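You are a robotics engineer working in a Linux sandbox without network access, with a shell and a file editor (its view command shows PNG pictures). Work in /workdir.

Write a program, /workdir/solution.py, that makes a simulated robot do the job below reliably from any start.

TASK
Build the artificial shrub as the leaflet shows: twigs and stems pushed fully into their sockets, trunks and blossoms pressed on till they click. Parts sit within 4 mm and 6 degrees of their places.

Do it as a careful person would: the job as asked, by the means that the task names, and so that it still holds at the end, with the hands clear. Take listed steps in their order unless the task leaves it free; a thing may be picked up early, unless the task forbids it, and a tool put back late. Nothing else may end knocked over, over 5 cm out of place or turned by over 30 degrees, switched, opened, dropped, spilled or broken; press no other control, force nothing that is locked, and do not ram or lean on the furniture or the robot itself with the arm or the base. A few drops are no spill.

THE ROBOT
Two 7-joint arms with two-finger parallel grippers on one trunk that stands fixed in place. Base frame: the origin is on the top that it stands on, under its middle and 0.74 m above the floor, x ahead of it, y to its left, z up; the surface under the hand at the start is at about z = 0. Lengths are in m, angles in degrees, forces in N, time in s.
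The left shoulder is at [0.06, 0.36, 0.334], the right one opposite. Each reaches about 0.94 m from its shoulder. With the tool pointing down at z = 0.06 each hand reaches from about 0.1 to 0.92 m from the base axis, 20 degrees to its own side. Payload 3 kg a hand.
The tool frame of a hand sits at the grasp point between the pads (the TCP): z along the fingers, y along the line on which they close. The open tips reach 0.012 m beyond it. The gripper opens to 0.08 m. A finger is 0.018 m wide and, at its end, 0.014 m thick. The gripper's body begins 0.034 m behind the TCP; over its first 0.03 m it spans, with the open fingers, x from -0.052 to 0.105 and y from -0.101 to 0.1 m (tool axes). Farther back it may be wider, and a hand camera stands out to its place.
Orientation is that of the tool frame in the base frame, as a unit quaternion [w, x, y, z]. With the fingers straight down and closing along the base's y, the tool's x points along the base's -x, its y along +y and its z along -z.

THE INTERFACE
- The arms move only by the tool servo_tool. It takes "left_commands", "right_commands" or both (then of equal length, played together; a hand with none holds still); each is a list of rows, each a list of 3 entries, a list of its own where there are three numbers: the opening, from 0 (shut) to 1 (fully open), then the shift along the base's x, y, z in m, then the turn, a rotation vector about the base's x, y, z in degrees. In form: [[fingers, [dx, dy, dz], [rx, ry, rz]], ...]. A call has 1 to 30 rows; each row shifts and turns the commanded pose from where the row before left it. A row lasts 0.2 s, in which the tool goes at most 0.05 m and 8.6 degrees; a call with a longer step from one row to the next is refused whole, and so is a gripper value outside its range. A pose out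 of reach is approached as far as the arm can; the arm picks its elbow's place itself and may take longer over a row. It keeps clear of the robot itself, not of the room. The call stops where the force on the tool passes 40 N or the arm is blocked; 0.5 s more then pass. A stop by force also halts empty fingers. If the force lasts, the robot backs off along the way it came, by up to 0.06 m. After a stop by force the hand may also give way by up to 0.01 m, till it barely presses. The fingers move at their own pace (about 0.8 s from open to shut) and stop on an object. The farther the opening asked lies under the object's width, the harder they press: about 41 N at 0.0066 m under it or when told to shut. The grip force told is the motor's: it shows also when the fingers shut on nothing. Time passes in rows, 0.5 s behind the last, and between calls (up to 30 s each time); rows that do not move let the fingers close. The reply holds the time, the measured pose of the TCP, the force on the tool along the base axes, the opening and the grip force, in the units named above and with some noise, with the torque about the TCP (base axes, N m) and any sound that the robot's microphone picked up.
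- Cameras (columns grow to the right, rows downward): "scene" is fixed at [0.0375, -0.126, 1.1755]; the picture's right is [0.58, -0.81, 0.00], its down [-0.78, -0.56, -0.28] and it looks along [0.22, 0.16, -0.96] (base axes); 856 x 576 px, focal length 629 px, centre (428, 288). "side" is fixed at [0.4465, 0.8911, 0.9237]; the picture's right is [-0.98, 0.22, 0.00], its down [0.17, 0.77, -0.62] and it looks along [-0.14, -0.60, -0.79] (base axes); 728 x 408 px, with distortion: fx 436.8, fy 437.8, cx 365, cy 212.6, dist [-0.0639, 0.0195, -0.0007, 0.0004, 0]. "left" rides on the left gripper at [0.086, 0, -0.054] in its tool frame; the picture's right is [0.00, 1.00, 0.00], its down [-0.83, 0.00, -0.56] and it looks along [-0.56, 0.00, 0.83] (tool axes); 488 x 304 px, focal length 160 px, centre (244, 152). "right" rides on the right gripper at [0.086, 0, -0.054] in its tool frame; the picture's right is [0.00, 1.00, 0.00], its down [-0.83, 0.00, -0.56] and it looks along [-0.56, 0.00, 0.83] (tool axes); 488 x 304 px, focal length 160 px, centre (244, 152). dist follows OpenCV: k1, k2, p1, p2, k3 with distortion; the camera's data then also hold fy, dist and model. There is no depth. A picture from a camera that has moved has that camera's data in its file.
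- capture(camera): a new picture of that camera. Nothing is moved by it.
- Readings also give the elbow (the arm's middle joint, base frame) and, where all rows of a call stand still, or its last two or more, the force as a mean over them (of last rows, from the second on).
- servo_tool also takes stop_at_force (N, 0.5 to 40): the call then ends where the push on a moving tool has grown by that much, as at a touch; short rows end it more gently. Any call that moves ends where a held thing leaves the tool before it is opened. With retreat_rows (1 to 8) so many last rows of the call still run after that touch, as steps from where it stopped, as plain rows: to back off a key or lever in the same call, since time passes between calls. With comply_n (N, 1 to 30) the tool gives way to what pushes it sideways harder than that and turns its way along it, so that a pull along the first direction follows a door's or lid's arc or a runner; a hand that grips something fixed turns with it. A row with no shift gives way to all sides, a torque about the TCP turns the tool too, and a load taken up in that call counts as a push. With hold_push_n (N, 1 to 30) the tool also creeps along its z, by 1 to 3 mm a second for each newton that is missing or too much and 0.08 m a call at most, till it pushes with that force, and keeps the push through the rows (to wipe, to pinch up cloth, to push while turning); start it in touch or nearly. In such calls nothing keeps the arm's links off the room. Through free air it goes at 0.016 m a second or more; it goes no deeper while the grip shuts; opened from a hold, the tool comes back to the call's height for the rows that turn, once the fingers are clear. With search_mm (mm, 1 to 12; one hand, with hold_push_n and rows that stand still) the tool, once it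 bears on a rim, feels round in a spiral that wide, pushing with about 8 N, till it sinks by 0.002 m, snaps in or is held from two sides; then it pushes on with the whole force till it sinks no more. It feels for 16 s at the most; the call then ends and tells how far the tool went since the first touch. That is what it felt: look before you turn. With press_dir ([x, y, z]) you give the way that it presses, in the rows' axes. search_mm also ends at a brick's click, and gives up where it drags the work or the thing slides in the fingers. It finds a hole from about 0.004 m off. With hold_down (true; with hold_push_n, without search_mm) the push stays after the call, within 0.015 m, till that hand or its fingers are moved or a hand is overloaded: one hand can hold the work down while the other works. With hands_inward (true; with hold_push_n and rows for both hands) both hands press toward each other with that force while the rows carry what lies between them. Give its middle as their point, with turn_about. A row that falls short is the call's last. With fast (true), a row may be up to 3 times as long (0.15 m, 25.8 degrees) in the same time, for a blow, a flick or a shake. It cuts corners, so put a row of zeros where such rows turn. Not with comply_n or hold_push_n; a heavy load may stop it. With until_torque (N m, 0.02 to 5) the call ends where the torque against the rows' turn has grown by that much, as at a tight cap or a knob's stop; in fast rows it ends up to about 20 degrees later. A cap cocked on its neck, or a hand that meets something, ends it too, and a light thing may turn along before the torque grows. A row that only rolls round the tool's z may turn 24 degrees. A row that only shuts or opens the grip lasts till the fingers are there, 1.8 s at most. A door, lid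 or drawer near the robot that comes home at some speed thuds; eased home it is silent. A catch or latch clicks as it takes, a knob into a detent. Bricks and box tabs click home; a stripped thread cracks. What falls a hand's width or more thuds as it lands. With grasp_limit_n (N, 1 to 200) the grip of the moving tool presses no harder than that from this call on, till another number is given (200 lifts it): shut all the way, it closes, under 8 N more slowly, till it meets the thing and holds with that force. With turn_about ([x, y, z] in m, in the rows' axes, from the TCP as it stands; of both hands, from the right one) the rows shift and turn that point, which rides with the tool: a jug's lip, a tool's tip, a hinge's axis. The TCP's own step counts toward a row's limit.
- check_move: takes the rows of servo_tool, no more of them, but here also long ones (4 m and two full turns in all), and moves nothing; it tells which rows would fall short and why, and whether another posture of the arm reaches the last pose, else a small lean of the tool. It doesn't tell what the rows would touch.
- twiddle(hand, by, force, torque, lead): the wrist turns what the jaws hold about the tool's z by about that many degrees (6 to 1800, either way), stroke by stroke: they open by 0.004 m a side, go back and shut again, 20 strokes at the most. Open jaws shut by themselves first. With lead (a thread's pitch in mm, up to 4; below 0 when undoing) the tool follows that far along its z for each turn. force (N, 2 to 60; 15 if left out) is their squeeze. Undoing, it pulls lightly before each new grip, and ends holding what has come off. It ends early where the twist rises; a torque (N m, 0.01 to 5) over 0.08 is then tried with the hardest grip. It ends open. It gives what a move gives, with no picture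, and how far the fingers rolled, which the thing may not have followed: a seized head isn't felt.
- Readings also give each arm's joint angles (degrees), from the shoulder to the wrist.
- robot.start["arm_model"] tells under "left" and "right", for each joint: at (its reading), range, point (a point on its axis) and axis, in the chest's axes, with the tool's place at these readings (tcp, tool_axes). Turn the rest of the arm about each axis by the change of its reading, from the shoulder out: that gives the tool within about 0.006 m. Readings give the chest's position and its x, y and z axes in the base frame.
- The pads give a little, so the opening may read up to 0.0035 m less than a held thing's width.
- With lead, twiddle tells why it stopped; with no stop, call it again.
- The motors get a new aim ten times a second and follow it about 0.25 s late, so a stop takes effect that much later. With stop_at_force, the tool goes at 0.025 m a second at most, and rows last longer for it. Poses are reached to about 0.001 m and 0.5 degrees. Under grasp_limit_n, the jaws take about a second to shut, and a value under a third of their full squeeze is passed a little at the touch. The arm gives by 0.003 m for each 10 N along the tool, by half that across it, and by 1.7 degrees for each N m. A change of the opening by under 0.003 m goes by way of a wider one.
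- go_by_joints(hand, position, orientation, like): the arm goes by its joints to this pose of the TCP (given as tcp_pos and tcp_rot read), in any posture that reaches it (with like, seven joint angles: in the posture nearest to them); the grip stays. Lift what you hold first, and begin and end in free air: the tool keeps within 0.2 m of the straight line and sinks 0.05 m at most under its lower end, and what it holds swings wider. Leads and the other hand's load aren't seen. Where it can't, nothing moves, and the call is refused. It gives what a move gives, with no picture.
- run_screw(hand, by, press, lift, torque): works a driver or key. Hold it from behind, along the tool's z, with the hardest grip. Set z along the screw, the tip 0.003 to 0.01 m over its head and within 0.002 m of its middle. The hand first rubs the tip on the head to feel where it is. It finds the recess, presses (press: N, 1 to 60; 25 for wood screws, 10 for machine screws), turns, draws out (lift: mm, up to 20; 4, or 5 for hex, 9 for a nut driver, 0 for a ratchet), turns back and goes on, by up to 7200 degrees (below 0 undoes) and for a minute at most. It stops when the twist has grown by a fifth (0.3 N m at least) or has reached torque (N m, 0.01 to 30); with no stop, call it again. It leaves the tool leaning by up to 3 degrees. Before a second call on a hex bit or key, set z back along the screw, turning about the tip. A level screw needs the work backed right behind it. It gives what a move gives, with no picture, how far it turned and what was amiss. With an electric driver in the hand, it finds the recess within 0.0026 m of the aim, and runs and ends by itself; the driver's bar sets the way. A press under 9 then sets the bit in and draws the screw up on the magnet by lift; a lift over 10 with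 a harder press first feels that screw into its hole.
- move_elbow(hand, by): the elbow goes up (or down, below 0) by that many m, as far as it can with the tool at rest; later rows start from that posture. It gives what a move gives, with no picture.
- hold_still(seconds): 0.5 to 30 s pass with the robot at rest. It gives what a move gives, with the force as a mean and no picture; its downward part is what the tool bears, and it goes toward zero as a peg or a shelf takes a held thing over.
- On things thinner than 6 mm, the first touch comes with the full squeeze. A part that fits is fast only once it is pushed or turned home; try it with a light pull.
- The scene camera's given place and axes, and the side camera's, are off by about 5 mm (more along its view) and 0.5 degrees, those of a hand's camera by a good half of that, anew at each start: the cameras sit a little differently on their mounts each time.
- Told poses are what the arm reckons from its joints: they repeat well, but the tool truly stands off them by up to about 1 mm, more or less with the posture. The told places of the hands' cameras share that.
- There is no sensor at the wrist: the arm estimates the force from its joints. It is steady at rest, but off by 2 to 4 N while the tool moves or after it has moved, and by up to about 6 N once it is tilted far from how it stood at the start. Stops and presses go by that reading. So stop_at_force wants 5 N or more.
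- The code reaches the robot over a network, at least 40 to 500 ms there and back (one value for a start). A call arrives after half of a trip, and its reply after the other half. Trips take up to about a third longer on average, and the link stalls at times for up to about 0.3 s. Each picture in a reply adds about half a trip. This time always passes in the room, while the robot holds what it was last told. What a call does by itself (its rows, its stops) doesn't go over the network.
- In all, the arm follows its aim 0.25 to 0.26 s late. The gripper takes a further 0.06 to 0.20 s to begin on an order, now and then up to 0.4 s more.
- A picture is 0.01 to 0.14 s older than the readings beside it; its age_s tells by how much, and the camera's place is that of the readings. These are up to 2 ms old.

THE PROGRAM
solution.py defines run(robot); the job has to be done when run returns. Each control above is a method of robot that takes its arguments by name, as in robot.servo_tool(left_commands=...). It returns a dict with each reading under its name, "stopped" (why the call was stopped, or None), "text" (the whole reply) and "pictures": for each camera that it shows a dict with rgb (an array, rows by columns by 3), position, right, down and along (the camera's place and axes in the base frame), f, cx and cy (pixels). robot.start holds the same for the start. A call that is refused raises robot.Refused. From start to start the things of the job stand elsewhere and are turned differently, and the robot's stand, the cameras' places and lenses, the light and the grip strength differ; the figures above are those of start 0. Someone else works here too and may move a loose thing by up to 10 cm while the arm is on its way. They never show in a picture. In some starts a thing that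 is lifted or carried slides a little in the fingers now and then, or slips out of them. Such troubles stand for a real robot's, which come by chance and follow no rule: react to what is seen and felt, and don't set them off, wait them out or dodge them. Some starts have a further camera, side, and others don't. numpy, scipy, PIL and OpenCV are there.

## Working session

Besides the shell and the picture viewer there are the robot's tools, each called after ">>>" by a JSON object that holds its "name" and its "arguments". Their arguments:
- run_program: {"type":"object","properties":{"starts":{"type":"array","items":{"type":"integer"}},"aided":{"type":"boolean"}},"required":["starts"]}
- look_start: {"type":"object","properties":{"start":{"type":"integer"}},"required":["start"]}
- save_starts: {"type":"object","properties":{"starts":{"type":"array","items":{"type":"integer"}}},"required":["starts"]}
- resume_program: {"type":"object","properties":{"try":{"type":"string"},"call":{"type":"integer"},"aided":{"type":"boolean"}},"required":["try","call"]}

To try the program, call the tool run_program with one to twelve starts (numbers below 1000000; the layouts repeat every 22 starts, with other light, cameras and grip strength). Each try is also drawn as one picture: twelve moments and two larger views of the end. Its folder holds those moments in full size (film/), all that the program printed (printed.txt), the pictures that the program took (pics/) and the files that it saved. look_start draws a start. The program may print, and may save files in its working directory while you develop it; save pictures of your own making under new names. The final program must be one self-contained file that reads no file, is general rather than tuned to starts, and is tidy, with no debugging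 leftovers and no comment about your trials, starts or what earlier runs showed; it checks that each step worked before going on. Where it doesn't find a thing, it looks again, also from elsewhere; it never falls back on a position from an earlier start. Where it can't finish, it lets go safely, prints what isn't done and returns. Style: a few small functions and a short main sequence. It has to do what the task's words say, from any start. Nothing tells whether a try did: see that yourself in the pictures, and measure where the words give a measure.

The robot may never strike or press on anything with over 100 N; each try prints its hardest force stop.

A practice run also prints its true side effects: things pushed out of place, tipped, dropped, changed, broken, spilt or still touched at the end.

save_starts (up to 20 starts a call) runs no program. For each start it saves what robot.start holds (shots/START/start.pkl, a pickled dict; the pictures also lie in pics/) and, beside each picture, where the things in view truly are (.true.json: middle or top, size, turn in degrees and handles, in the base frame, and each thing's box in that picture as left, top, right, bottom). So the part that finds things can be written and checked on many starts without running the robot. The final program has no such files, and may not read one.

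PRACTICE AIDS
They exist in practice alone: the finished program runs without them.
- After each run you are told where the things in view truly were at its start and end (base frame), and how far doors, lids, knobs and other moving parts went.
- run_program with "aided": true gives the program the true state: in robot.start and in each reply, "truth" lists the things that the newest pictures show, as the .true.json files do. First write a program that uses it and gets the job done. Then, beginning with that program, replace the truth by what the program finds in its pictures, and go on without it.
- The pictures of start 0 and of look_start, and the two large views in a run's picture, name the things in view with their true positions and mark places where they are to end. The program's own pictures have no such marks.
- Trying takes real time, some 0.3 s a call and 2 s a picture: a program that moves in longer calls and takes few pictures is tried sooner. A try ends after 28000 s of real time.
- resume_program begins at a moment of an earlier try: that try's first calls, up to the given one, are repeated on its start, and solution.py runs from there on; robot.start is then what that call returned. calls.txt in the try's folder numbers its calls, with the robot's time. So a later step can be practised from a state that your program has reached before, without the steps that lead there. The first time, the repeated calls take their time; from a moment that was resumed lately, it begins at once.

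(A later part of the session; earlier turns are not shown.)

```bash
cd /workdir; cat src/3_arms.py
```

```text
# ---------------------------------------------------------------- the arms

DOWN = turn(Y, 180)
LEAST_WRIST_BEND = 6
STIFFNESS = 3000
LEVERS = np.radians([0.65, 0.65, 0.5, 0.55, 0.35, 0.35, 0.12])
Plan = namedtuple('Plan', 'cost posture tag')
UPPER_ARM, FOREARM, WRIST_TO_TCP = np.array([[0.0825, 0, 0.316], [-0.0825, 0, 0.384], [-0.088, 0, 0.207]])
POLE = np.vstack([np.linspace((-0.015, 0, 0.08, 0.025), (-0.17, 0, 0.8, 0.025), 24), (-0.15, 0, 0.88, 0.12),
                  np.linspace((-0.12, 0, 0.087, 0.03), (0.052, 0, 0.087, 0.03), 9), (0, 0, 0.02, 0.055), (0, 0, 0.05, 0.045)])


def about(axis, radians):
    """Rotation matrices about one axis."""
    (x, y, z), radians = axis, radians[:, None, None]
    cross = np.array([(0, -z, y), (z, 0, -x), (-y, x, 0)])
    return np.eye(3) + np.sin(radians) * cross + (1 - np.cos(radians)) * (cross @ cross)


def camera_pose(picture):
    pose = shift(*picture['position'])
    pose[:3, :3] = Rotation.from_matrix(np.transpose([picture[k] for k in ('right', 'down', 'along')])).as_matrix()
    return pose


def hand_balls(width):
    """The hand as balls (x, y, z, radius) in the tool frame."""
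    balls = [(x, y, -0.046, 0.013) for x in (-0.008, 0.008) for y in np.linspace(-0.09, 0.09, 11)]
    balls += [(0, y, -0.063, 0.026) for y in np.linspace(-0.078, 0.078, 7)]
    balls += [(0, y, -0.088, 0.03) for y in np.linspace(-0.075, 0.075, 7)]
    balls += [(-0.038, 0, -0.056, 0.019), (-0.038, 0, -0.072, 0.019), (0.093, 0, -0.065, 0.019),
              (0.066, 0, -0.076, 0.009), (0.048, 0, -0.083, 0.009), (0, 0.07, -0.125, 0.03), (0, -0.07, -0.125, 0.03)]
    balls += [(0, 0, z, 0.048) for z in (-0.14, -0.175, -0.21, -0.25)]
    for side in (-1, 1):
        balls += [(x, side * (width / 2 + 0.007), z, 0.0072) for x in (-0.003, 0.003) for z in (0.0055, -0.004)]
        balls += [(0, side * (width / 2 + 0.013), -0.016, 0.011), (0, side * (width / 2 + 0.017), -0.027, 0.012)]
    return np.array(balls)


@functools.cache
def part_balls(kind):
    points = thin_out(CLOUDS[kind], 0.01)
    return np.c_[points, np.full(len(points), 0.002)]


def gap_between(a, b):
    """Least gap between two sets of balls; the first may be a stack of sets."""
    distance = np.sqrt(np.maximum((a[..., :3] ** 2).sum(-1)[..., None] + (b[..., :3] ** 2).sum(-1)[..., None, :]
                                  - 2 * a[..., :3] @ np.swapaxes(b[..., :3], -1, -2), 0))
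    return (distance - a[..., 3, None] - b[..., None, :, 3]).min((-1, -2))


class Obstacles:
    """What a hand has to keep clear of: the table, the room round it, points on things, and the rest of the robot."""

    def __init__(self, points, balls, floor=0.0):
        self.tree, self.balls, self.floor = cKDTree(points, compact_nodes=False, balanced_tree=False), balls, floor

    def gap(self, balls):
        x, y, z, radius = np.moveaxis(balls, -1, 0)
        things = self.tree.query(balls[..., :3], eps=0.05, distance_upper_bound=0.1)[0] - 0.001
        room = np.maximum(np.minimum(0.45 - abs(x - 0.3), 0.9 - abs(y)), z - 0.3)
        return (np.minimum(np.minimum(things, room), z - self.floor + 0.002) - radius).min(-1)


class Arm:
    def __init__(self, robot, name):
        self.robot, self.name = robot, name
        model = robot.start['arm_model'][name]
        self.low, self.high = np.array(model['range'], float).T
        self.low[5] = LEAST_WRIST_BEND
        self.shoulder = np.add(robot.start['chest position'], model['point'][0])
        self.mirror = np.sign(model['axis'][0][2])
        self.signs = np.where(np.arange(7) % 2, 1, self.mirror)
        self.opening, self.load, self.grey, self.slack = 1.0, None, None, play()
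        self.grip = play(self)
        self.read(robot.start)
        self.aim = self.pose
        self.camera = Frame(inverse(self.pose) @ camera_pose(robot.start['pictures'][name]), self)

    def at(self, view=None):
        """The tool's true pose: the told one, with the slack by which it is off in this posture."""
        pose, slack = view.tools[self] if view else (self.pose, self.slack)
        return pose @ slack.local

    def chain(self, view=None):
        return [(view.tools[self][1] if view else self.slack, self.at(view))]

    def read(self, reply):
        self.pose = shift(*reply[self.name + '_tcp_pos'])
        self.pose[:3, :3] = Rotation.from_quat(np.roll(reply[self.name + '_tcp_rot'], -1)).as_matrix()
        self.joints = np.array(reply[self.name + '_joint angles'])
        self.width = reply[self.name + '_grip_width']
        self.force = np.array(reply[self.name + '_contact_force'])
        return reply

    def postures(self, pose):
        """All joint angles that reach the pose, on a grid of the last joint."""
        a7 = np.radians(np.arange(self.low[6] + 2, self.high[6], 4)) * self.mirror
        r6 = pose[:3, :3] @ about(Z, -a7)
        wrist = pose[:3, 3] - r6 @ WRIST_TO_TCP - self.shoulder
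        l1, l2 = np.linalg.norm(UPPER_ARM), np.linalg.norm(FOREARM)
        with np.errstate(invalid='ignore', divide='ignore'):
            a4 = (np.arccos(((wrist ** 2).sum(1) - l1 ** 2 - l2 ** 2) / (2 * l1 * l2))
                  + np.arcsin(UPPER_ARM[0] / l1) - np.arcsin(FOREARM[0] / l2))
            ux = UPPER_ARM[0] * np.cos(a4) - UPPER_ARM[2] * np.sin(a4) + FOREARM[0]
            uz = UPPER_ARM[0] * np.sin(a4) + UPPER_ARM[2] * np.cos(a4) + FOREARM[2]
            v = np.einsum('nji,nj->ni', r6, wrist)
            a5 = np.arcsin(-v[:, 1] / ux)
        found = np.flatnonzero(np.isfinite(a5))
        if not len(found):
            return np.empty((0, 7))
        a5 = np.r_[a5[found], np.pi - a5[found]]
        a4, a7, r6, ux, uz, v = (value[np.r_[found, found]] for value in (a4, a7, r6, ux, uz, v))
        a6 = np.arctan2(ux * np.cos(a5), uz) - np.arctan2(v[:, 0], v[:, 2])
        r3 = r6 @ about(Y, -a6) @ about(Z, -a5) @ about(Y, -a4)
        a1, a2 = np.arctan2(r3[:, 1, 2], r3[:, 0, 2]), np.arccos(np.clip(r3[:, 2, 2], -1, 1))
        a3 = np.arctan2(r3[:, 2, 1], -r3[:, 2, 0])
        q = np.vstack([np.c_[a1, a2, a3, a4, a5, a6, a7], np.c_[a1 + np.pi, -a2, a3 + np.pi, a4, a5, a6, a7]])
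        middle = (self.low + self.high) / 2
        q = (np.degrees(q) * self.signs - middle + 180) % 360 - 180 + middle
        return q[self.leeway(q) > 3]

    def leeway(self, q):
        return np.minimum(q - self.low, self.high - q).min(-1)

    def body(self, q):
        """For each row of joint angles: the tool's pose, and balls for the column, upper arm and forearm."""
        a = np.radians(np.atleast_2d(q)) * self.signs
        r2 = about(Z, a[:, 0]) @ about(Y, a[:, 1])
        r3 = r2 @ about(Z, a[:, 2])
        r4 = r3 @ about(Y, a[:, 3])
        r5 = r4 @ about(Z, a[:, 4])
        r6 = r5 @ about(Y, a[:, 5])
        shoulder = np.tile(self.shoulder, (len(a), 1))
        elbow = shoulder + r3 @ UPPER_ARM
        wrist = elbow + r4 @ FOREARM
        tool = np.tile(np.eye(4), (len(a), 1, 1))
        tool[:, :3, :3], tool[:, :3, 3] = r6 @ about(Z, a[:, 6]), wrist + r6 @ WRIST_TO_TCP

        def balls(origin, axes, *rows):
            rows = np.array(rows) * (1, self.mirror, 1, 1)
            return np.dstack([origin[:, None] + rows[:, :3] @ np.swapaxes(axes, 1, 2), np.tile(rows[:, 3], (len(a), 1))])

        column = balls(shoulder, np.tile(np.eye(3), (len(a), 1, 1)), (-0.07, 0, -0.3, 0.09), (0, 0, -0.29, 0.075),
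                       (0, 0, -0.23, 0.065), (0, 0, -0.17, 0.06), (0, 0, -0.11, 0.062), (0, 0, -0.06, 0.065))
        turret = balls(shoulder, about(Z, a[:, 0]), (0, -0.07, 0, 0.062), (0, 0.07, 0, 0.062), (0, 0, 0, 0.06))
        upper = np.hstack([balls(shoulder, r2, (0, 0.03, 0.07, 0.06), (0, 0, 0.13, 0.06), (0, 0, 0.19, 0.06)),
                           balls(elbow, r3, (-0.06, 0, -0.07, 0.062), (0, -0.055, 0, 0.06), (0, 0.055, 0, 0.06),
                                 (0, 0, 0, 0.06))])
        fore = np.hstack([balls(wrist, r5, (0, 0, -0.3, 0.062), (0, 0, -0.24, 0.06), (0, 0.03, -0.19, 0.055),
                                (0, 0.07, -0.14, 0.04), (0, 0.08, -0.1, 0.04), (0, 0.08, -0.05, 0.045),
                                (0, 0.075, 0, 0.055), (0, 0.01, 0, 0.053)),
                          balls(wrist, r6, (-0.045, 0, 0, 0.052))])
        return tool, np.hstack([column, turret]), upper, fore

    def held(self):
        """The load's pose in the tool frame."""
        return self.grip.local @ self.load.local

    def own_balls(self):
        """The hand and its load as balls in the tool frame."""
        hand = hand_balls(self.width)
        return np.vstack([hand, placed(self.held(), part_balls(self.load.kind))]) if self.load else hand

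    def all_balls(self, joints, berth=0.0):
        """The arm and the hand as balls, those of the arm larger by the berth."""
        tool, *links = self.body(joints)
        balls = np.hstack([*links, placed(tool, hand_balls(self.width))])[0]
        balls[balls[:, 3] >= 0.04, 3] += berth
        return balls

    def gaps(self, q, balls, obstacles):
        """The least gap, for each row of joint angles, with these balls riding on the tool.

        Gaps to the robot itself have their margins taken off already, and so count tenfold.
        """
        tool, column, upper, fore = self.body(q)
        hand = placed(tool, balls)
        own = np.min([gap_between(np.hstack([upper, fore, hand]), obstacles.balls) - 0.004,
                      gap_between(hand, np.hstack([column, upper])) - 0.03, gap_between(fore[:, 3:], column) - 0.02,
                      gap_between(hand[:, balls[:, 2] > -0.12], fore[:, :6]) + 0.02], axis=0)
        return np.min([obstacles.gap(hand), obstacles.gap(np.hstack([upper[:, 3:], fore])) - 0.012, 10 * own], axis=0)

    def plan(self, poses, balls, obstacles, margin, tag=None):
        """The best way through poses that follow each other closely, or None."""
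        room = obstacles.gap(placed(np.array(poses), balls)).min()
        q = self.postures(poses[0]) if room > margin else ()
        if not len(q):
            return None
        cost = np.abs(q - self.joints).mean(1) / 200 - self.body(q)[2][:, -1, 2] + 60 * max(0.012 - room, 0)
        chain = [q]
        for pose in poses[1:]:
            options = self.postures(pose)
            if not len(options):
                return None
            distance = np.abs(q[:, None] - options).max(-1)
            q = options[distance.argmin(1)]
            cost += np.where(distance.min(1) > 30, np.inf, distance.min(1) / 100)
            chain.append(q)
        chain = np.array(chain)
        cost += np.maximum(20 - self.leeway(chain).min(0), 0) ** 2 / 200
        best = [i for i in np.argsort(cost)[:48:3] if np.isfinite(cost[i])]
        for some in filter(None, (best[:2], best[2:])):
            gaps = self.gaps(chain[:, some].reshape(-1, 7), balls, obstacles).reshape(len(poses), -1).min(0)
            costs = cost[some] + 20 * np.maximum(min(room, 0.03) - gaps, 0) + np.where(gaps > margin, 0, np.inf)
            if np.isfinite(costs.min()):
                return Plan(costs.min(), chain[0, some[costs.argmin()]], tag)
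        return None

    def route(self, goal, obstacles, effort):
        """Joint waypoints to the goal, by growing a tree from each end and shortening what they find."""
        balls, ends = self.own_balls(), np.array([self.joints, goal])
        end_gaps = self.gaps(ends, balls, obstacles) - 0.002

        def advance(a, b):
            """The farthest point on the line from a to b that is reached with the margin."""
            q = np.linspace(a, b, int(joint_distance(a, b) / 0.015) + 2)
            needed = np.minimum((end_gaps + 0.05 * joint_distance(q[:, None], ends)).min(1), margin)
            for i in range(1, len(q), 8):
                blocked = self.gaps(q[i:i + 8], balls, obstacles) < needed[i:i + 8]
                if blocked.any():
                    return q[i + blocked.argmax() - 1]
            return b

        trees = [[[ends[0]]], [[ends[1]]]]
        aim = ends[0]
        for step in range(effort):
            margin, paths = max(0.03 - step / 10000, 0.008), []
            for tree in trees[::1 if step % 2 else -1]:
                paths.append(tree[joint_distance(np.array([path[-1] for path in tree]), aim).argmin()])
                aim, wanted = advance(paths[-1][-1], aim), aim
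                if joint_distance(aim, paths[-1][-1]) > 0:
                    tree.append(paths[-1] + [aim])
            if aim is wanted:
                way = paths[0] + [aim] + paths[1][::-1]
                log('  route', step) if step > 60 else 0  #dbg
                return shorten(way if step % 2 else way[::-1], lambda a, b: advance(a, b) is b)[1:]
            tree = trees[step % 2]
            aim = np.clip(RANDOM.normal(tree[RANDOM.integers(len(tree))][-1], RANDOM.choice((8, 20, 50))), self.low + 4, self.high - 4)
        raise NoWay(f'there is no free way for the {self.name} arm')

    def travel(self, goal, obstacles, effort=2000):
        """Go by the joints to a posture, round the obstacles."""
        for _ in range(8):
            if all(self.follow(q, obstacles) for q in self.route(goal, obstacles, effort)):
                return
            if np.abs(self.body(goal)[0][0] - self.pose).max() < 0.002:
                return
        raise NoWay(f'the {self.name} arm did not get to its place')

    def follow(self, goal, obstacles):
        """Hop along the line to a posture, in shorter hops near things. Tells whether the arm kept to the line."""
        path = np.linspace(self.joints, goal, int(np.abs(goal - self.joints).max() / 5) + 2)
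        tools, _, _, forearms = self.body(path)
        room = obstacles.gap(placed(tools, self.own_balls()))
        at = 0
        while at < len(path) - 1:
            end = at + 1
            while end + 1 < len(path) and is_direct(tools[at:end + 2, :3, 3]) and 5 * (end - at) < 20 + 1200 * room[at:end + 2].min():
                end += 1
            while not self.hop(tools[end], path[end]):
                if end == at + 1:
                    self.move(tools[end], 0.04)
                    break
                end = (at + end + 1) // 2
            at = end
            if np.abs(self.body(self.joints)[3] - forearms[at]).max() > 0.03:
                log('off', self.name, path[at].round(), self.joints.round())  #dbg
                return False
        return True

    def hop(self, pose, like):
        """Go by the joints to a pose, in a posture like this one. Tells whether the robot agreed to."""
        try:
            reply = self.robot.go_by_joints(hand=self.name, position=pose[:3, 3].tolist(), like=like.tolist(),
                                            orientation=np.roll(Rotation.from_matrix(pose[:3, :3]).as_quat(), 1).tolist())
        except self.robot.Refused:
            log('refused', self.joints, like.round())  #dbg
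            return False
        self.slack, self.aim = play(), pose
        self.take_in(reply)
        return True

    def take_in(self, reply, may_stop=False):
        self.read(reply)
        if reply['stopped']:
            self.aim = self.pose
            if not may_stop:
                raise Trouble(f'the {self.name} arm was stopped')
        return reply

    def servo(self, way, spin=0 * Z, rows=1, **options):
        """Shift and turn the commanded pose, in equal rows."""
        steps = np.diff(np.round(np.linspace(0 * Z, way, rows + 1), 4), axis=0)
        spins = np.diff(np.round(np.linspace(0 * Z, spin, rows + 1), 1), axis=0)
        commands = [[self.opening, step.tolist(), spin.tolist()] for step, spin in zip(steps, spins)]
        place = self.aim[:3, 3] + steps.sum(0)
        self.aim = turn(spins.sum(0), 1) @ self.aim
        self.aim[:3, 3] = place
        return self.take_in(self.robot.servo_tool(**{self.name + '_commands': commands}, **options), 'stop_at_force' in options)

    def move(self, pose, step):
        """Move the tool straight through free air to a told pose. Returns by how much it missed."""
        way, spin = pose[:3, 3] - self.aim[:3, 3], rotation_between(self.aim, pose)
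        self.servo(way, spin, int(min(max(np.linalg.norm(way) / step, np.linalg.norm(spin) / 6) + 1, 30)))
        miss = max(np.linalg.norm(self.lag()), np.linalg.norm(rotation_between(self.aim, self.pose)) / 600)
        if miss > 0.0012:
            log('    miss', (self.lag() * 1000).round(1), rotation_between(self.aim, self.pose).round(1))  #dbg
            self.aim = self.pose
        return miss

    def glide(self, pose, step=0.03):
        """Move the tool straight through free air, and make sure that it got there."""
        pose = pose @ inverse(self.slack.local)
        if self.move(pose, step) > 0.0012 and self.move(pose, step) > 0.004:
            raise Trouble(f'the {self.name} arm fell short')

    def lag(self):
        """How far the tool is held back from where it was told to go."""
        return self.aim[:3, 3] - self.pose[:3, 3]

    def set_fingers(self, width, **options):
        self.opening = float(np.clip(width / 0.08, 0, 1))
        self.servo(0 * Z, **options)


def cheapest(options):
    return min(filter(None, options), key=lambda option: option.cost, default=None)


def joint_distance(a, b):
    return np.linalg.norm((a - b) * LEVERS, axis=-1)


def is_direct(path):
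    """Whether a hop may take this path of the tool."""
    strays = np.linalg.norm(path - np.linspace(path[0], path[-1], len(path)), axis=1).max()
    return strays < 0.1 and path[:, 2].min() > min(path[0, 2], path[-1, 2]) - 0.03


def placed(poses, balls):
    """The balls of a frame at its pose, or at each of its poses."""
    centres = balls[:, :3] @ np.swapaxes(poses[..., :3, :3], -1, -2) + poses[..., None, :3, 3]
    return np.concatenate([centres, 0 * centres[..., :1] + balls[:, 3:]], -1)


def shorten(way, free):
    for _ in range(2):
        dense = [q for a, b in zip(way, way[1:]) for q in (a, (a + b) / 2)] + [way[-1]]
        way, at = [dense[0]], 0
        while at < len(dense) - 1:
            at = next(i for i in range(len(dense) - 1, at, -1) if i == at + 1 or free(dense[at], dense[i]))
            way.append(dense[at])
        way.reverse()
    return way
```

```bash
cd /workdir; cat src/4_vision.py src/5_finding.py
```

```text
# ---------------------------------------------------------------- seeing

# Shares of a thing's outline that have to lie on edges in the pictures.
PLAIN, FAIR, CLEAR = 0.3, 0.4, 0.55


def ramp(value, low, high):
    return np.clip((value - low) / (high - low), 0, 1)


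def sample(image, pixels):
    pixels = np.asarray(pixels, np.float32) - 0.5
    return cv2.remap(image, pixels[..., 0], pixels[..., 1], cv2.INTER_LINEAR, borderMode=cv2.BORDER_REPLICATE)


def overlaps(pixels, window):
    return ((pixels.max(-2) > window[0]) & (pixels.min(-2) < window[1])).all(-1)


class View:
    """A picture of a hand's camera, with where the robot was when it was taken."""

    def __init__(self, picture, arm, arms):
        self.arm, self.focal = arm, picture['f']
        self.centre = np.array([picture['cx'], picture['cy']])
        self.tools, self.camera = {a: (a.pose, a.slack) for a in arms}, arm.camera
        self.image = picture['rgb'].astype(np.float32)
        self.size = np.array(self.image.shape[1::-1])
        self.balls = np.vstack([POLE] + [a.all_balls(a.joints) for a in arms])
        self.logs = np.log(cv2.GaussianBlur(self.image, (0, 0), 0.6) + 6)
        self.colours = None

    def project(self, points):
        """Pixels and depths of points."""
        local = carry(inverse(self.camera.at(self)), points)
        return self.centre + self.focal * local[..., :2] / np.maximum(local[..., 2:], 0.005), local[..., 2]

    def inside(self, pixels, depth):
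        return (depth > 0.02) & (pixels > 3).all(-1) & (pixels < self.size - 3).all(-1)

    def table_logs(self):
        """The colours seen where the middle of the table lies."""
        pixels, depth = self.project(np.mgrid[0.15:0.5:0.01, -0.45:0.45:0.01, 0:1].reshape(3, -1).T)
        return self.logs[tuple(pixels[self.inside(pixels, depth)].astype(int).T[::-1])]

    def colour(self, name):
        """How much each pixel looks like this colour, judged against the grey of the table."""
        if self.colours is None:
            red, green, blue = np.moveaxis(self.logs - self.arm.grey, 2, 0)
            u, v, light = red - green, blue - green, (red + green + blue) / 3
            warm = ramp(np.minimum(u, -v), 0.04, 0.13)
            self.colours = {'green': ramp(-u - 0.35 * v, 0.08, 0.24), 'pink': ramp(u + v, 0.2, 0.45), 'warm': warm,
                            'brown': warm * ramp(light, -0.15, -0.55), 'wood': warm * ramp(light, -0.9, -0.4),
                            'yellow': ramp(-v, 0.2, 0.5), 'black': ramp(light, -0.3, -2.5)}
            self.colours['grey'] = 1 - np.max([self.colours[c] for c in ('green', 'pink', 'warm')], axis=0)
            self.colours['ink'] = ramp(cv2.medianBlur(np.uint8(light * 50 + 190), 15) - (light * 50 + 190), 1, 8)
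            wide = cv2.morphologyEx(self.colours['brown'], cv2.MORPH_OPEN, np.ones((25, 25)))
            self.colours['bark'] = self.colours['brown'] - 0.7 * wide
        return self.colours[name].astype(np.float32)

    def robot_pieces(self, window):
        """The outlines of the balls that stand for the robot."""
        rays, radii = self.balls[:, :3] - self.camera.at(self)[:3, 3], self.balls[:, 3] + 0.002
        distance = np.linalg.norm(rays, axis=1)
        side = np.cross(rays, (0.3, 0.5, 0.8))
        axes = np.stack([side, np.cross(rays / distance[:, None], side)], 1) / np.linalg.norm(side, axis=1)[:, None, None]
        widths = radii / np.sqrt(np.maximum(1 - (radii / distance) ** 2, 0.1))
        pixels, depth = self.project(self.balls[:, None, :3] + CIRCLE @ axes * widths[:, None, None])
        shown = overlaps(pixels, window) & (depth.max(1) > 0.02) & (distance > np.maximum(radii, 0.035))
        return [(distance[i], None, 'robot', None, cv2.convexHull(np.float32(pixels[i]))[:, 0])
                for i in np.flatnonzero(shown)]

    def draw(self, things, window=None):
        """The pieces of the things from far to near, and a double-size map of which one each pixel shows."""
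        window = (0, self.size) if window is None else window
        pieces, eye = self.robot_pieces(window), self.camera.at(self)[:3, 3]
        for thing in things:
            points = carry(thing.at(self), CORNERS[thing.kind])
            pixels, depth = self.project(points)
            if not overlaps(pixels, window):
                continue
            distance = np.linalg.norm(points - eye, axis=1)
            for (colour, corners), end in zip(SHAPES[thing.kind], ENDS[thing.kind]):
                own = np.s_[end - len(corners):end]
                if depth[own].min() > 0.012 and corners[:, 2].max() > thing.sunk:
                    hull = cv2.convexHull(pixels[own].astype(np.float32), returnPoints=False)[:, 0]
                    far = distance[own].mean() if thing.kind in PARTS else distance[own].max()
                    pieces.append((far, thing, colour, corners[hull], pixels[own][hull]))
        pieces.sort(key=lambda piece: -piece[0])
        labels = np.full(2 * self.size[::-1], -1, np.int16)
        for i, piece in enumerate(pieces):
            cv2.fillConvexPoly(labels, np.round(piece[4] * 16 - 4).astype(np.int32), i, shift=3)
        return pieces, labels

    def outlines(self, wanted, things):
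        """For each wanted thing, its visible outline: points in its frame, normals in the picture, and colours."""
        pixels, depth = self.project(np.vstack([carry(thing.at(self), CORNERS[thing.kind]) for thing in wanted]))
        pixels = pixels[self.inside(pixels, depth)]
        if not len(pixels):
            return []
        pieces, labels = self.draw(things, (pixels.min(0) - 9, pixels.max(0) + 9))
        colours = np.array([piece[2] for piece in pieces] + ['table'])
        found = {}
        for i, (_, thing, colour, corners, pixels) in enumerate(pieces):
            if thing not in wanted:
                continue
            sides = np.roll(pixels, -1, 0) - pixels
            lengths = np.linalg.norm(sides, axis=1) + 1e-9
            at = np.interp(np.arange(0.7, lengths.sum(), 1.5), np.r_[0, lengths.cumsum()], np.arange(len(sides) + 1))
            side, part = at.astype(int), at[:, None] % 1
            points = corners[side] + part * (np.roll(corners, -1, 0) - corners)[side]
            normals = (sides[:, ::-1] * (1, -1) / lengths[:, None])[side]
            where, depth = self.project(carry(thing.at(self), points))
            shown = self.inside(where, depth)
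            within, beyond, farther = (labels[tuple(((where + d * normals) * 2 * shown[:, None]).astype(int).T[::-1])]
                                       for d in (-0.7, 0.7, 1.8))
            shown &= (colours[within] == colour) & (beyond < i)
            for label in (beyond, farther):
                shown &= (colours[label] != colour) & (colours[label] != 'robot')
            found.setdefault((thing, colour), []).append(np.c_[points, normals][shown])
        return [(thing, colour, np.vstack(rows)) for (thing, colour), rows in found.items() if sum(map(len, rows))]

    def edges(self, pixels, normals, colour, reach):
        """How far along each normal the edge of a patch of this colour lies, and how plain it is."""
        offsets = np.arange(-reach - 2, reach + 2.1, 0.5)
        lines = pixels[:, None] + offsets[:, None] * normals[:, None]
        aside = 0.7 * normals[:, None, ::-1] * (1, -1)
        values = (sample(self.image, lines + aside) + sample(self.image, lines - aside)) / 2
        alike = sample(self.colour('warm' if colour in ('brown', 'wood') else colour), lines)
        step = values[:, 5:-3] - values[:, 3:-5]
        contrast = np.linalg.norm(step, axis=2)
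        score = contrast / (values[:, :-8] + values[:, 8:] + 50).mean(2)
        score *= (0.15 + alike[:, 1:-7]) * (1.3 - alike[:, 7:-1]) * np.exp(-0.5 * (offsets[4:-4] / reach) ** 2)
        if colour in ('brown', 'green', 'black'):
            score *= np.where(step.sum(2) > 0, 1, 0.3)
        peak = (contrast[:, 1:-1] >= contrast[:, :-2]) & (contrast[:, 1:-1] > contrast[:, 2:])
        score = score[:, 1:-1] * peak
        row, best = np.arange(len(score)), score.argmax(1)
        before, top, after = (contrast[row, best + k] for k in range(3))
        fraction = np.clip((before - after) / (before - 2 * top + after - 1e-6) / 2, -0.5, 0.5)
        return offsets[5:-5][best] + fraction / 2, ramp(score[row, best], 0.02, 0.16)


def fit(views, wanted, things, free, reaches=(6, 4, 3, 2, 2), with_slack=True):
    """Move the free frames till the outlines of the wanted things lie on the edges in the views.

    free gives, for each frame, how far it may be off along and about its own axes, in mm and degrees.
    Returns the share of the outline that has an edge on it.
    """
    slacks = {slack: (0.5, 0.1) for view in views for _, slack in view.tools.values() if with_slack}
    free = {**slacks, **free}
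    spread = np.concatenate([np.r_[np.ones(3) * mm / 1000, np.ones(3) * np.radians(deg)] for mm, deg in free.values()])
    slots = {frame: np.s_[6 * i:6 * i + 6] for i, frame in enumerate(free)}
    moved = np.concatenate([np.zeros(6) if f.home is None else twist_of(inverse(f.home) @ f.local) for f in free]) / spread
    for reach in reaches:
        rows, misses, weights = [np.empty((0, len(spread)))], [[]], [[]]
        for view in views:
            eye = view.camera.at(view)
            for thing, colour, outline in view.outlines(wanted, things):
                points, normals = carry(thing.at(view), outline[:, :3]), outline[:, 3:]
                pixels, depth = view.project(points)
                miss, weight = view.edges(pixels, normals, colour, reach)
                slope = np.c_[normals * view.focal, -(normals * (pixels - view.centre)).sum(1)] / depth[:, None] @ eye[:3, :3].T
                row = np.zeros((len(points), len(spread)))
                for sign, start in ((1, thing), (-1, view.camera)):
                    for frame, pose in start.chain(view):
                        if frame in slots:
                            row[:, slots[frame]] += sign * np.hstack([slope @ pose[:3, :3],
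                                                                      np.cross(points - pose[:3, 3], slope) @ pose[:3, :3]])
                rows.append(row * spread)
                misses.append(miss)
                weights.append(weight)
        rows, misses, weights = np.vstack(rows), np.concatenate(misses), np.concatenate(weights)
        step = np.zeros(len(spread))
        for width in (2, 1, 0.5, 0.35):
            weighted = rows.T * weights / (1 + ((misses - rows @ step) / (width * reach)) ** 2) ** 2
            normal = weighted @ rows + np.eye(len(spread))
            step = np.linalg.solve(normal, weighted @ misses - moved)
        moved += step
        for frame, slot in slots.items():
            twist = (step * spread)[slot]
            frame.local = frame.local @ shift(*twist[:3]) @ turn(twist[3:], np.degrees(1))
    return (weights * (np.abs(misses - rows @ step) < 0.9)).sum() / (len(weights) + 20)


def settle(views, thing, things, guesses=(), spread=(4, 6), enough=CLEAR):
    """Fit a thing from its own pose, and while that is poor from each guess and from around the best.

    Returns the share of its outline that the views bear out.
    """
    def attempt(local):
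        thing.local = local
        return fit(views, thing.with_riders(things), things, {thing: spread}, (4, 3, 2), with_slack=False), thing.local

    def best():
        return max(tried, key=lambda result: result[0] + 0.05 * (result is tried[0]))

    tried = [attempt(thing.local)]
    tried += (attempt(guess) for guess in guesses if best()[0] < enough)
    middle = shift(*CLOUDS[thing.kind].mean(0))
    for scale in np.linspace(0, 1, 4):
        if 0.1 < best()[0] < CLEAR:
            move, spin = RANDOM.normal(0, scale, (2, 3))
            tried.append(attempt(best()[1] @ middle @ shift(*move * spread[0] / 2000) @ turn(spin, spread[1]) @ inverse(middle)))
    log('    settle', thing.kind, np.round([t[0] for t in tried], 2))  #dbg
    share, thing.local = best()
    return share


def spins_of(thing):
    """The poses that a thing would have if it were turned about its axis."""
    return [thing.local @ turn(Z, spin) for spin in (20, -20, 40, -40, 60, -60, 80, -80)]


# ---------------------------------------------------------------- finding

CHANNELS = 'green', 'bark', 'pink', 'warm', 'ink'
TABLE = np.array([(-0.04, -0.8, -0.004), (0.7, 0.8, 0.172)])
STOCK = {'planter': 1, 'twig': 4, 'ring': 1, 'stem': 3, 'blossom': 3, 'twig block': 1, 'stem block': 1,
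         'trunk block': 1, 'lower': 1, 'upper': 1, 'leaflet': 1}
USUAL_SCORE = {'planter': 0.75, 'twig': 0.42, 'ring': 0.75, 'stem': 0.45, 'blossom': 0.7, 'twig block': 0.75,
               'stem block': 0.75, 'trunk block': 0.75, 'lower': 0.48, 'upper': 0.52, 'leaflet': 0.35}
LOOK_ALIKES = {'twig': [turn(Z, 90) @ shift(z=z) for z in (-0.018, 0.018)], 'stem': [turn(Z, 90)], 'lower': [turn(Z, 90)],
               'blossom': [shift(z=0.036) @ DOWN]}


def template(kind):
    """Points on a thing and beside it, with the channel that each is looked up in and its weight."""
    channel_of = {'green': 0, 'brown': 3 if kind == 'planter' else 1, 'pink': 2, 'wood': 3, 'ink': 4}
    pieces = [(fill(corners, 0.004), channel_of[colour]) for colour, corners in SHAPES[kind] if colour in channel_of]
    body = np.vstack([np.c_[points, np.full(len(points), channel)] for points, channel in pieces])
    if kind == 'blossom':
        body = body[body[:, 3] == 2]
    on = RANDOM.permutation(body)[:240]
    beside = body[RANDOM.integers(len(body), size=8000)]
    beside[:, :2] += 0.014 * CIRCLE[RANDOM.integers(12, size=8000)]
    beside = beside[cKDTree(body[:, :3]).query(beside[:, :3])[0] > 0.009][:160]
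    weights = np.r_[np.full(len(on), 1 / len(on)), np.full(len(beside), -1 / len(beside))]
    return np.vstack([on, beside])[:, :3], np.vstack([on, beside])[:, 3].astype(int), weights


TEMPLATES = {kind: template(kind) for kind in SHAPES}


class Volume:
    """How much each place in a box looks like each colour, in all the views in which nothing known hides it."""
    STEP = 0.004

    def __init__(self, views, known):
        self.views, self.known = views, list(known)
        self.origin, self.size = TABLE[0], np.round((TABLE[1] - TABLE[0]) / self.STEP).astype(int)
        sums, seen = np.zeros((2, *self.size[::-1], 3), np.float32), np.zeros((*self.size[::-1], 1), np.float32)
        for view in views:
            pieces, labels = view.draw(known)
            tops = [carry(thing.at(view), corners)[:, 2].max() if thing else 1 for _, thing, _, corners, _ in pieces]
            cover = cv2.dilate(np.float32(tops + [-1])[labels[::2, ::2]], np.ones((3, 3)))
            layers = [np.log(view.colour(name) * 0.85 + 0.15) for name in CHANNELS] + [cover]
            images = cv2.merge(layers[:3]), cv2.merge(layers[3:])
            lens = np.c_[np.diag((view.focal, view.focal, 0))[:, :2], (*view.centre - 0.5, 1), 0 * Z]
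            matrix = lens @ inverse(view.camera.at(view)) @ shift(*self.origin) @ np.diag((self.STEP,) * 3 + (1,))
            depth = matrix[2, 0] * np.arange(self.size[0]) + matrix[2, 1] * np.arange(self.size[1])[:, None]
            for k in range(self.size[2]):
                plane = np.c_[matrix[:, :2], matrix[:, 3] + k * matrix[:, 2]]
                cuts = [cv2.warpPerspective(image, plane, self.size[:2], flags=cv2.INTER_LINEAR | cv2.WARP_INVERSE_MAP,
                                            borderValue=(0, 0, 1)) for image in images]
                shown = np.uint8((depth + plane[2, 2] > 0.03) & (cuts[1][..., 2] < self.origin[2] + k * self.STEP))
                for total, cut in zip(sums[:, k], cuts):
                    cv2.accumulate(cut, total, shown)
                seen[k, ..., 0] += shown
        logs = (np.concatenate([sums[0], sums[1, ..., :2]], 3) - 0.6) / (seen + 0.3)
        self.values = np.where(seen > 1, (np.exp(logs) - 0.15) / 0.85, 0)
        for thing in known:
            self.erase(thing)

    def cells(self, points):
        index = np.clip(((points - self.origin) / self.STEP + 0.5).astype(int), 0, self.size - 1)
        return index[..., 2], index[..., 1], index[..., 0]

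    def erase(self, thing):
        """Take out what a thing accounts for."""
        around = thin_out(thing.cloud(), self.STEP)[:, None] + np.mgrid[-1:2, -1:2, -1:2].reshape(3, -1).T * 0.006
        self.values[self.cells(around)] = 0

    def best_shift(self, things):
        """The shift over the table after which these things together fit best."""
        ways = np.mgrid[-0.12:0.12:self.STEP, -0.12:0.12:self.STEP, 0:1].reshape(3, -1).T
        return shift(*ways[sum(self.score(t.kind, t.at()[:3, :3], t.at()[:3, 3] + ways) for t in things).argmax()])

    def score(self, kind, turns, places):
        """How well the kind of thing fits at each of these poses."""
        points, channels, weights = TEMPLATES[kind]
        points = points @ np.swapaxes(turns, -1, -2) + places[..., None, :]
        return self.values[(*self.cells(points), channels)] @ weights

    def search(self, kind, count=16000):
        """Different poses in which a kind of thing fits well and could rest on something, the best first, and its score."""
        points, channels, weights = TEMPLATES[kind]
        main = np.bincount(channels[weights > 0]).argmax()
        anchors, corners = points[(channels == main) & (weights > 0)], thin_out(CORNERS[kind], 0.006)
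        middle, highest = anchors.mean(0), 0.07 * (kind in PARTS)
        hot = np.argwhere(self.values[..., main] > 0.4)[:, ::-1] * self.STEP + self.origin
        if not len(hot):
            return [], 0
        tumbles = (np.arange(count) % 4 > 0) & (kind in PARTS)
        turns = np.where(tumbles[:, None, None], Rotation.random(count, RANDOM).as_matrix(), about(Z, RANDOM.uniform(0, 7, count)))
        places = RANDOM.choice(hot, count) - np.einsum('nij,nj->ni', turns, RANDOM.choice(anchors, count))
        lowest = (turns[:, 2] @ corners.T).min(1) + places[:, 2]
        places[:, 2] += np.clip(lowest, 0, highest * (np.arange(count) % 3 == 0)) - lowest
        scores = self.score(kind, turns, places) - 0.03 * tumbles
        for step, scale in enumerate(np.geomspace(1, 0.08, 22)):
            keep = best_unlike(kind, turns, places + turns @ middle, scores, max(int(200 * 0.87 ** step), 24))
            turns, places, scores, tumbles = turns[keep], places[keep], scores[keep], tumbles[keep]
            noise = RANDOM.normal(0, scale, (2, 12, len(keep), 3))
            spins = noise[0] * np.where(tumbles[:, None], 0.3, Z * (0.4 if kind in PARTS else 0.12))
            new_turns = Rotation.from_rotvec(spins.reshape(-1, 3)).as_matrix().reshape(12, -1, 3, 3) @ turns
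            new_places = places + (turns - new_turns) @ middle + noise[1] * 0.008
            lowest = (new_turns[..., 2, :] @ corners.T).min(2) + new_places[..., 2]
            new_places[..., 2] += np.clip(lowest, 0, highest) - lowest
            new_scores = self.score(kind, new_turns, new_places) - 0.03 * tumbles
            best = new_scores.argmax(0), np.arange(len(keep))
            better = new_scores[best] > scores
            for old, new in ((turns, new_turns), (places, new_places), (scores, new_scores)):
                old[better] = new[best][better]
        poses = np.tile(np.eye(4), (len(scores), 1, 1))
        poses[:, :3, :3], poses[:, :3, 3] = turns, places
        return [poses[i] for i in np.argsort(-scores) if scores[i] > 0.35 * USUAL_SCORE[kind]], scores.max()

    def confirm(self, kind, poses):
        """The thing at that one of the poses that the edges in the views bear out best, and its share."""
        tried = []
        for thing in (Thing(kind, pose) for pose in poses):
            views, things = nearest(self.views, thing), self.known + [thing]
            share = fit(views, [thing], things, {thing: (4, 6)}, (4, 3, 2), with_slack=False)
            tried.append((share * self.is_new(thing), thing, views, things))
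            if tried[-1][0] > CLEAR:
                break
        log('   confirm', kind, np.round([t[0] for t in tried], 2))  #dbg
        _, thing, views, things = max(tried, key=lambda result: result[0])
        if kind == 'ring' and thing.local[2, 2] < 0:
            thing.local = thing.local @ shift(z=0.0136) @ DOWN
        share = settle(views, thing, things, [thing.local @ change for change in LOOK_ALIKES.get(kind, ())], enough=1)
        return thing, share * self.is_new(thing)

    def is_new(self, thing):
        return all(np.linalg.norm(thing.middle() - other.middle()) > 0.014 for other in self.known)

    def pick_out(self, kinds, least_share):
        """Things of these kinds, the best fitting first."""
        found, best, kinds = [], {}, list(kinds)
        while kinds:
            best.update({kind: self.search(kind) for kind in dict.fromkeys(kinds) if kind not in best})
            kind = max(best, key=lambda k: best[k][1] / USUAL_SCORE[k])
            poses, score = best.pop(kind)
            if poses and kind in PARTS:
                thing, share = self.confirm(kind, poses)
            elif poses:
                thing, share = Thing(kind, poses[0]), score > 0.6 * USUAL_SCORE[kind]
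            if not poses or share < least_share:
                kinds = [k for k in kinds if k != kind]
                continue
            kinds.remove(kind)
            found.append(thing)
            self.known.append(thing)
            self.erase(thing)
            best = {k: (p, s) for k, (p, s) in best.items() if not p or self.score(k, p[0][:3, :3], p[0][:3, 3]) > s - 0.02}
        return found


def best_unlike(kind, turns, middles, scores, count):
    """Indices of the best scoring poses, leaving out those that are much like a better one."""
    marks = [middles / 0.015, turns[..., 2] / 0.4]
    if kind not in SQUAT:
        marks.append((turns[..., :, None, 0] * turns[..., None, :, 0]).reshape(-1, 9) / 0.5)
    marks, order, kept = np.hstack(marks), np.argsort(-scores)[:3000], []
    while len(order) and len(kept) < count:
        kept.append(order[0])
        order = order[np.linalg.norm(marks[order] - marks[order[0]], axis=1) > 1]
    return kept


def nearest(views, thing, count=6):
    """The views that show a thing from nearest by."""
    middle = thing.middle()
    showing = [view for view in views if view.inside(*view.project(middle))]
    return sorted(showing, key=lambda view: np.linalg.norm(view.camera.at(view)[:3, 3] - middle))[:count]
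```

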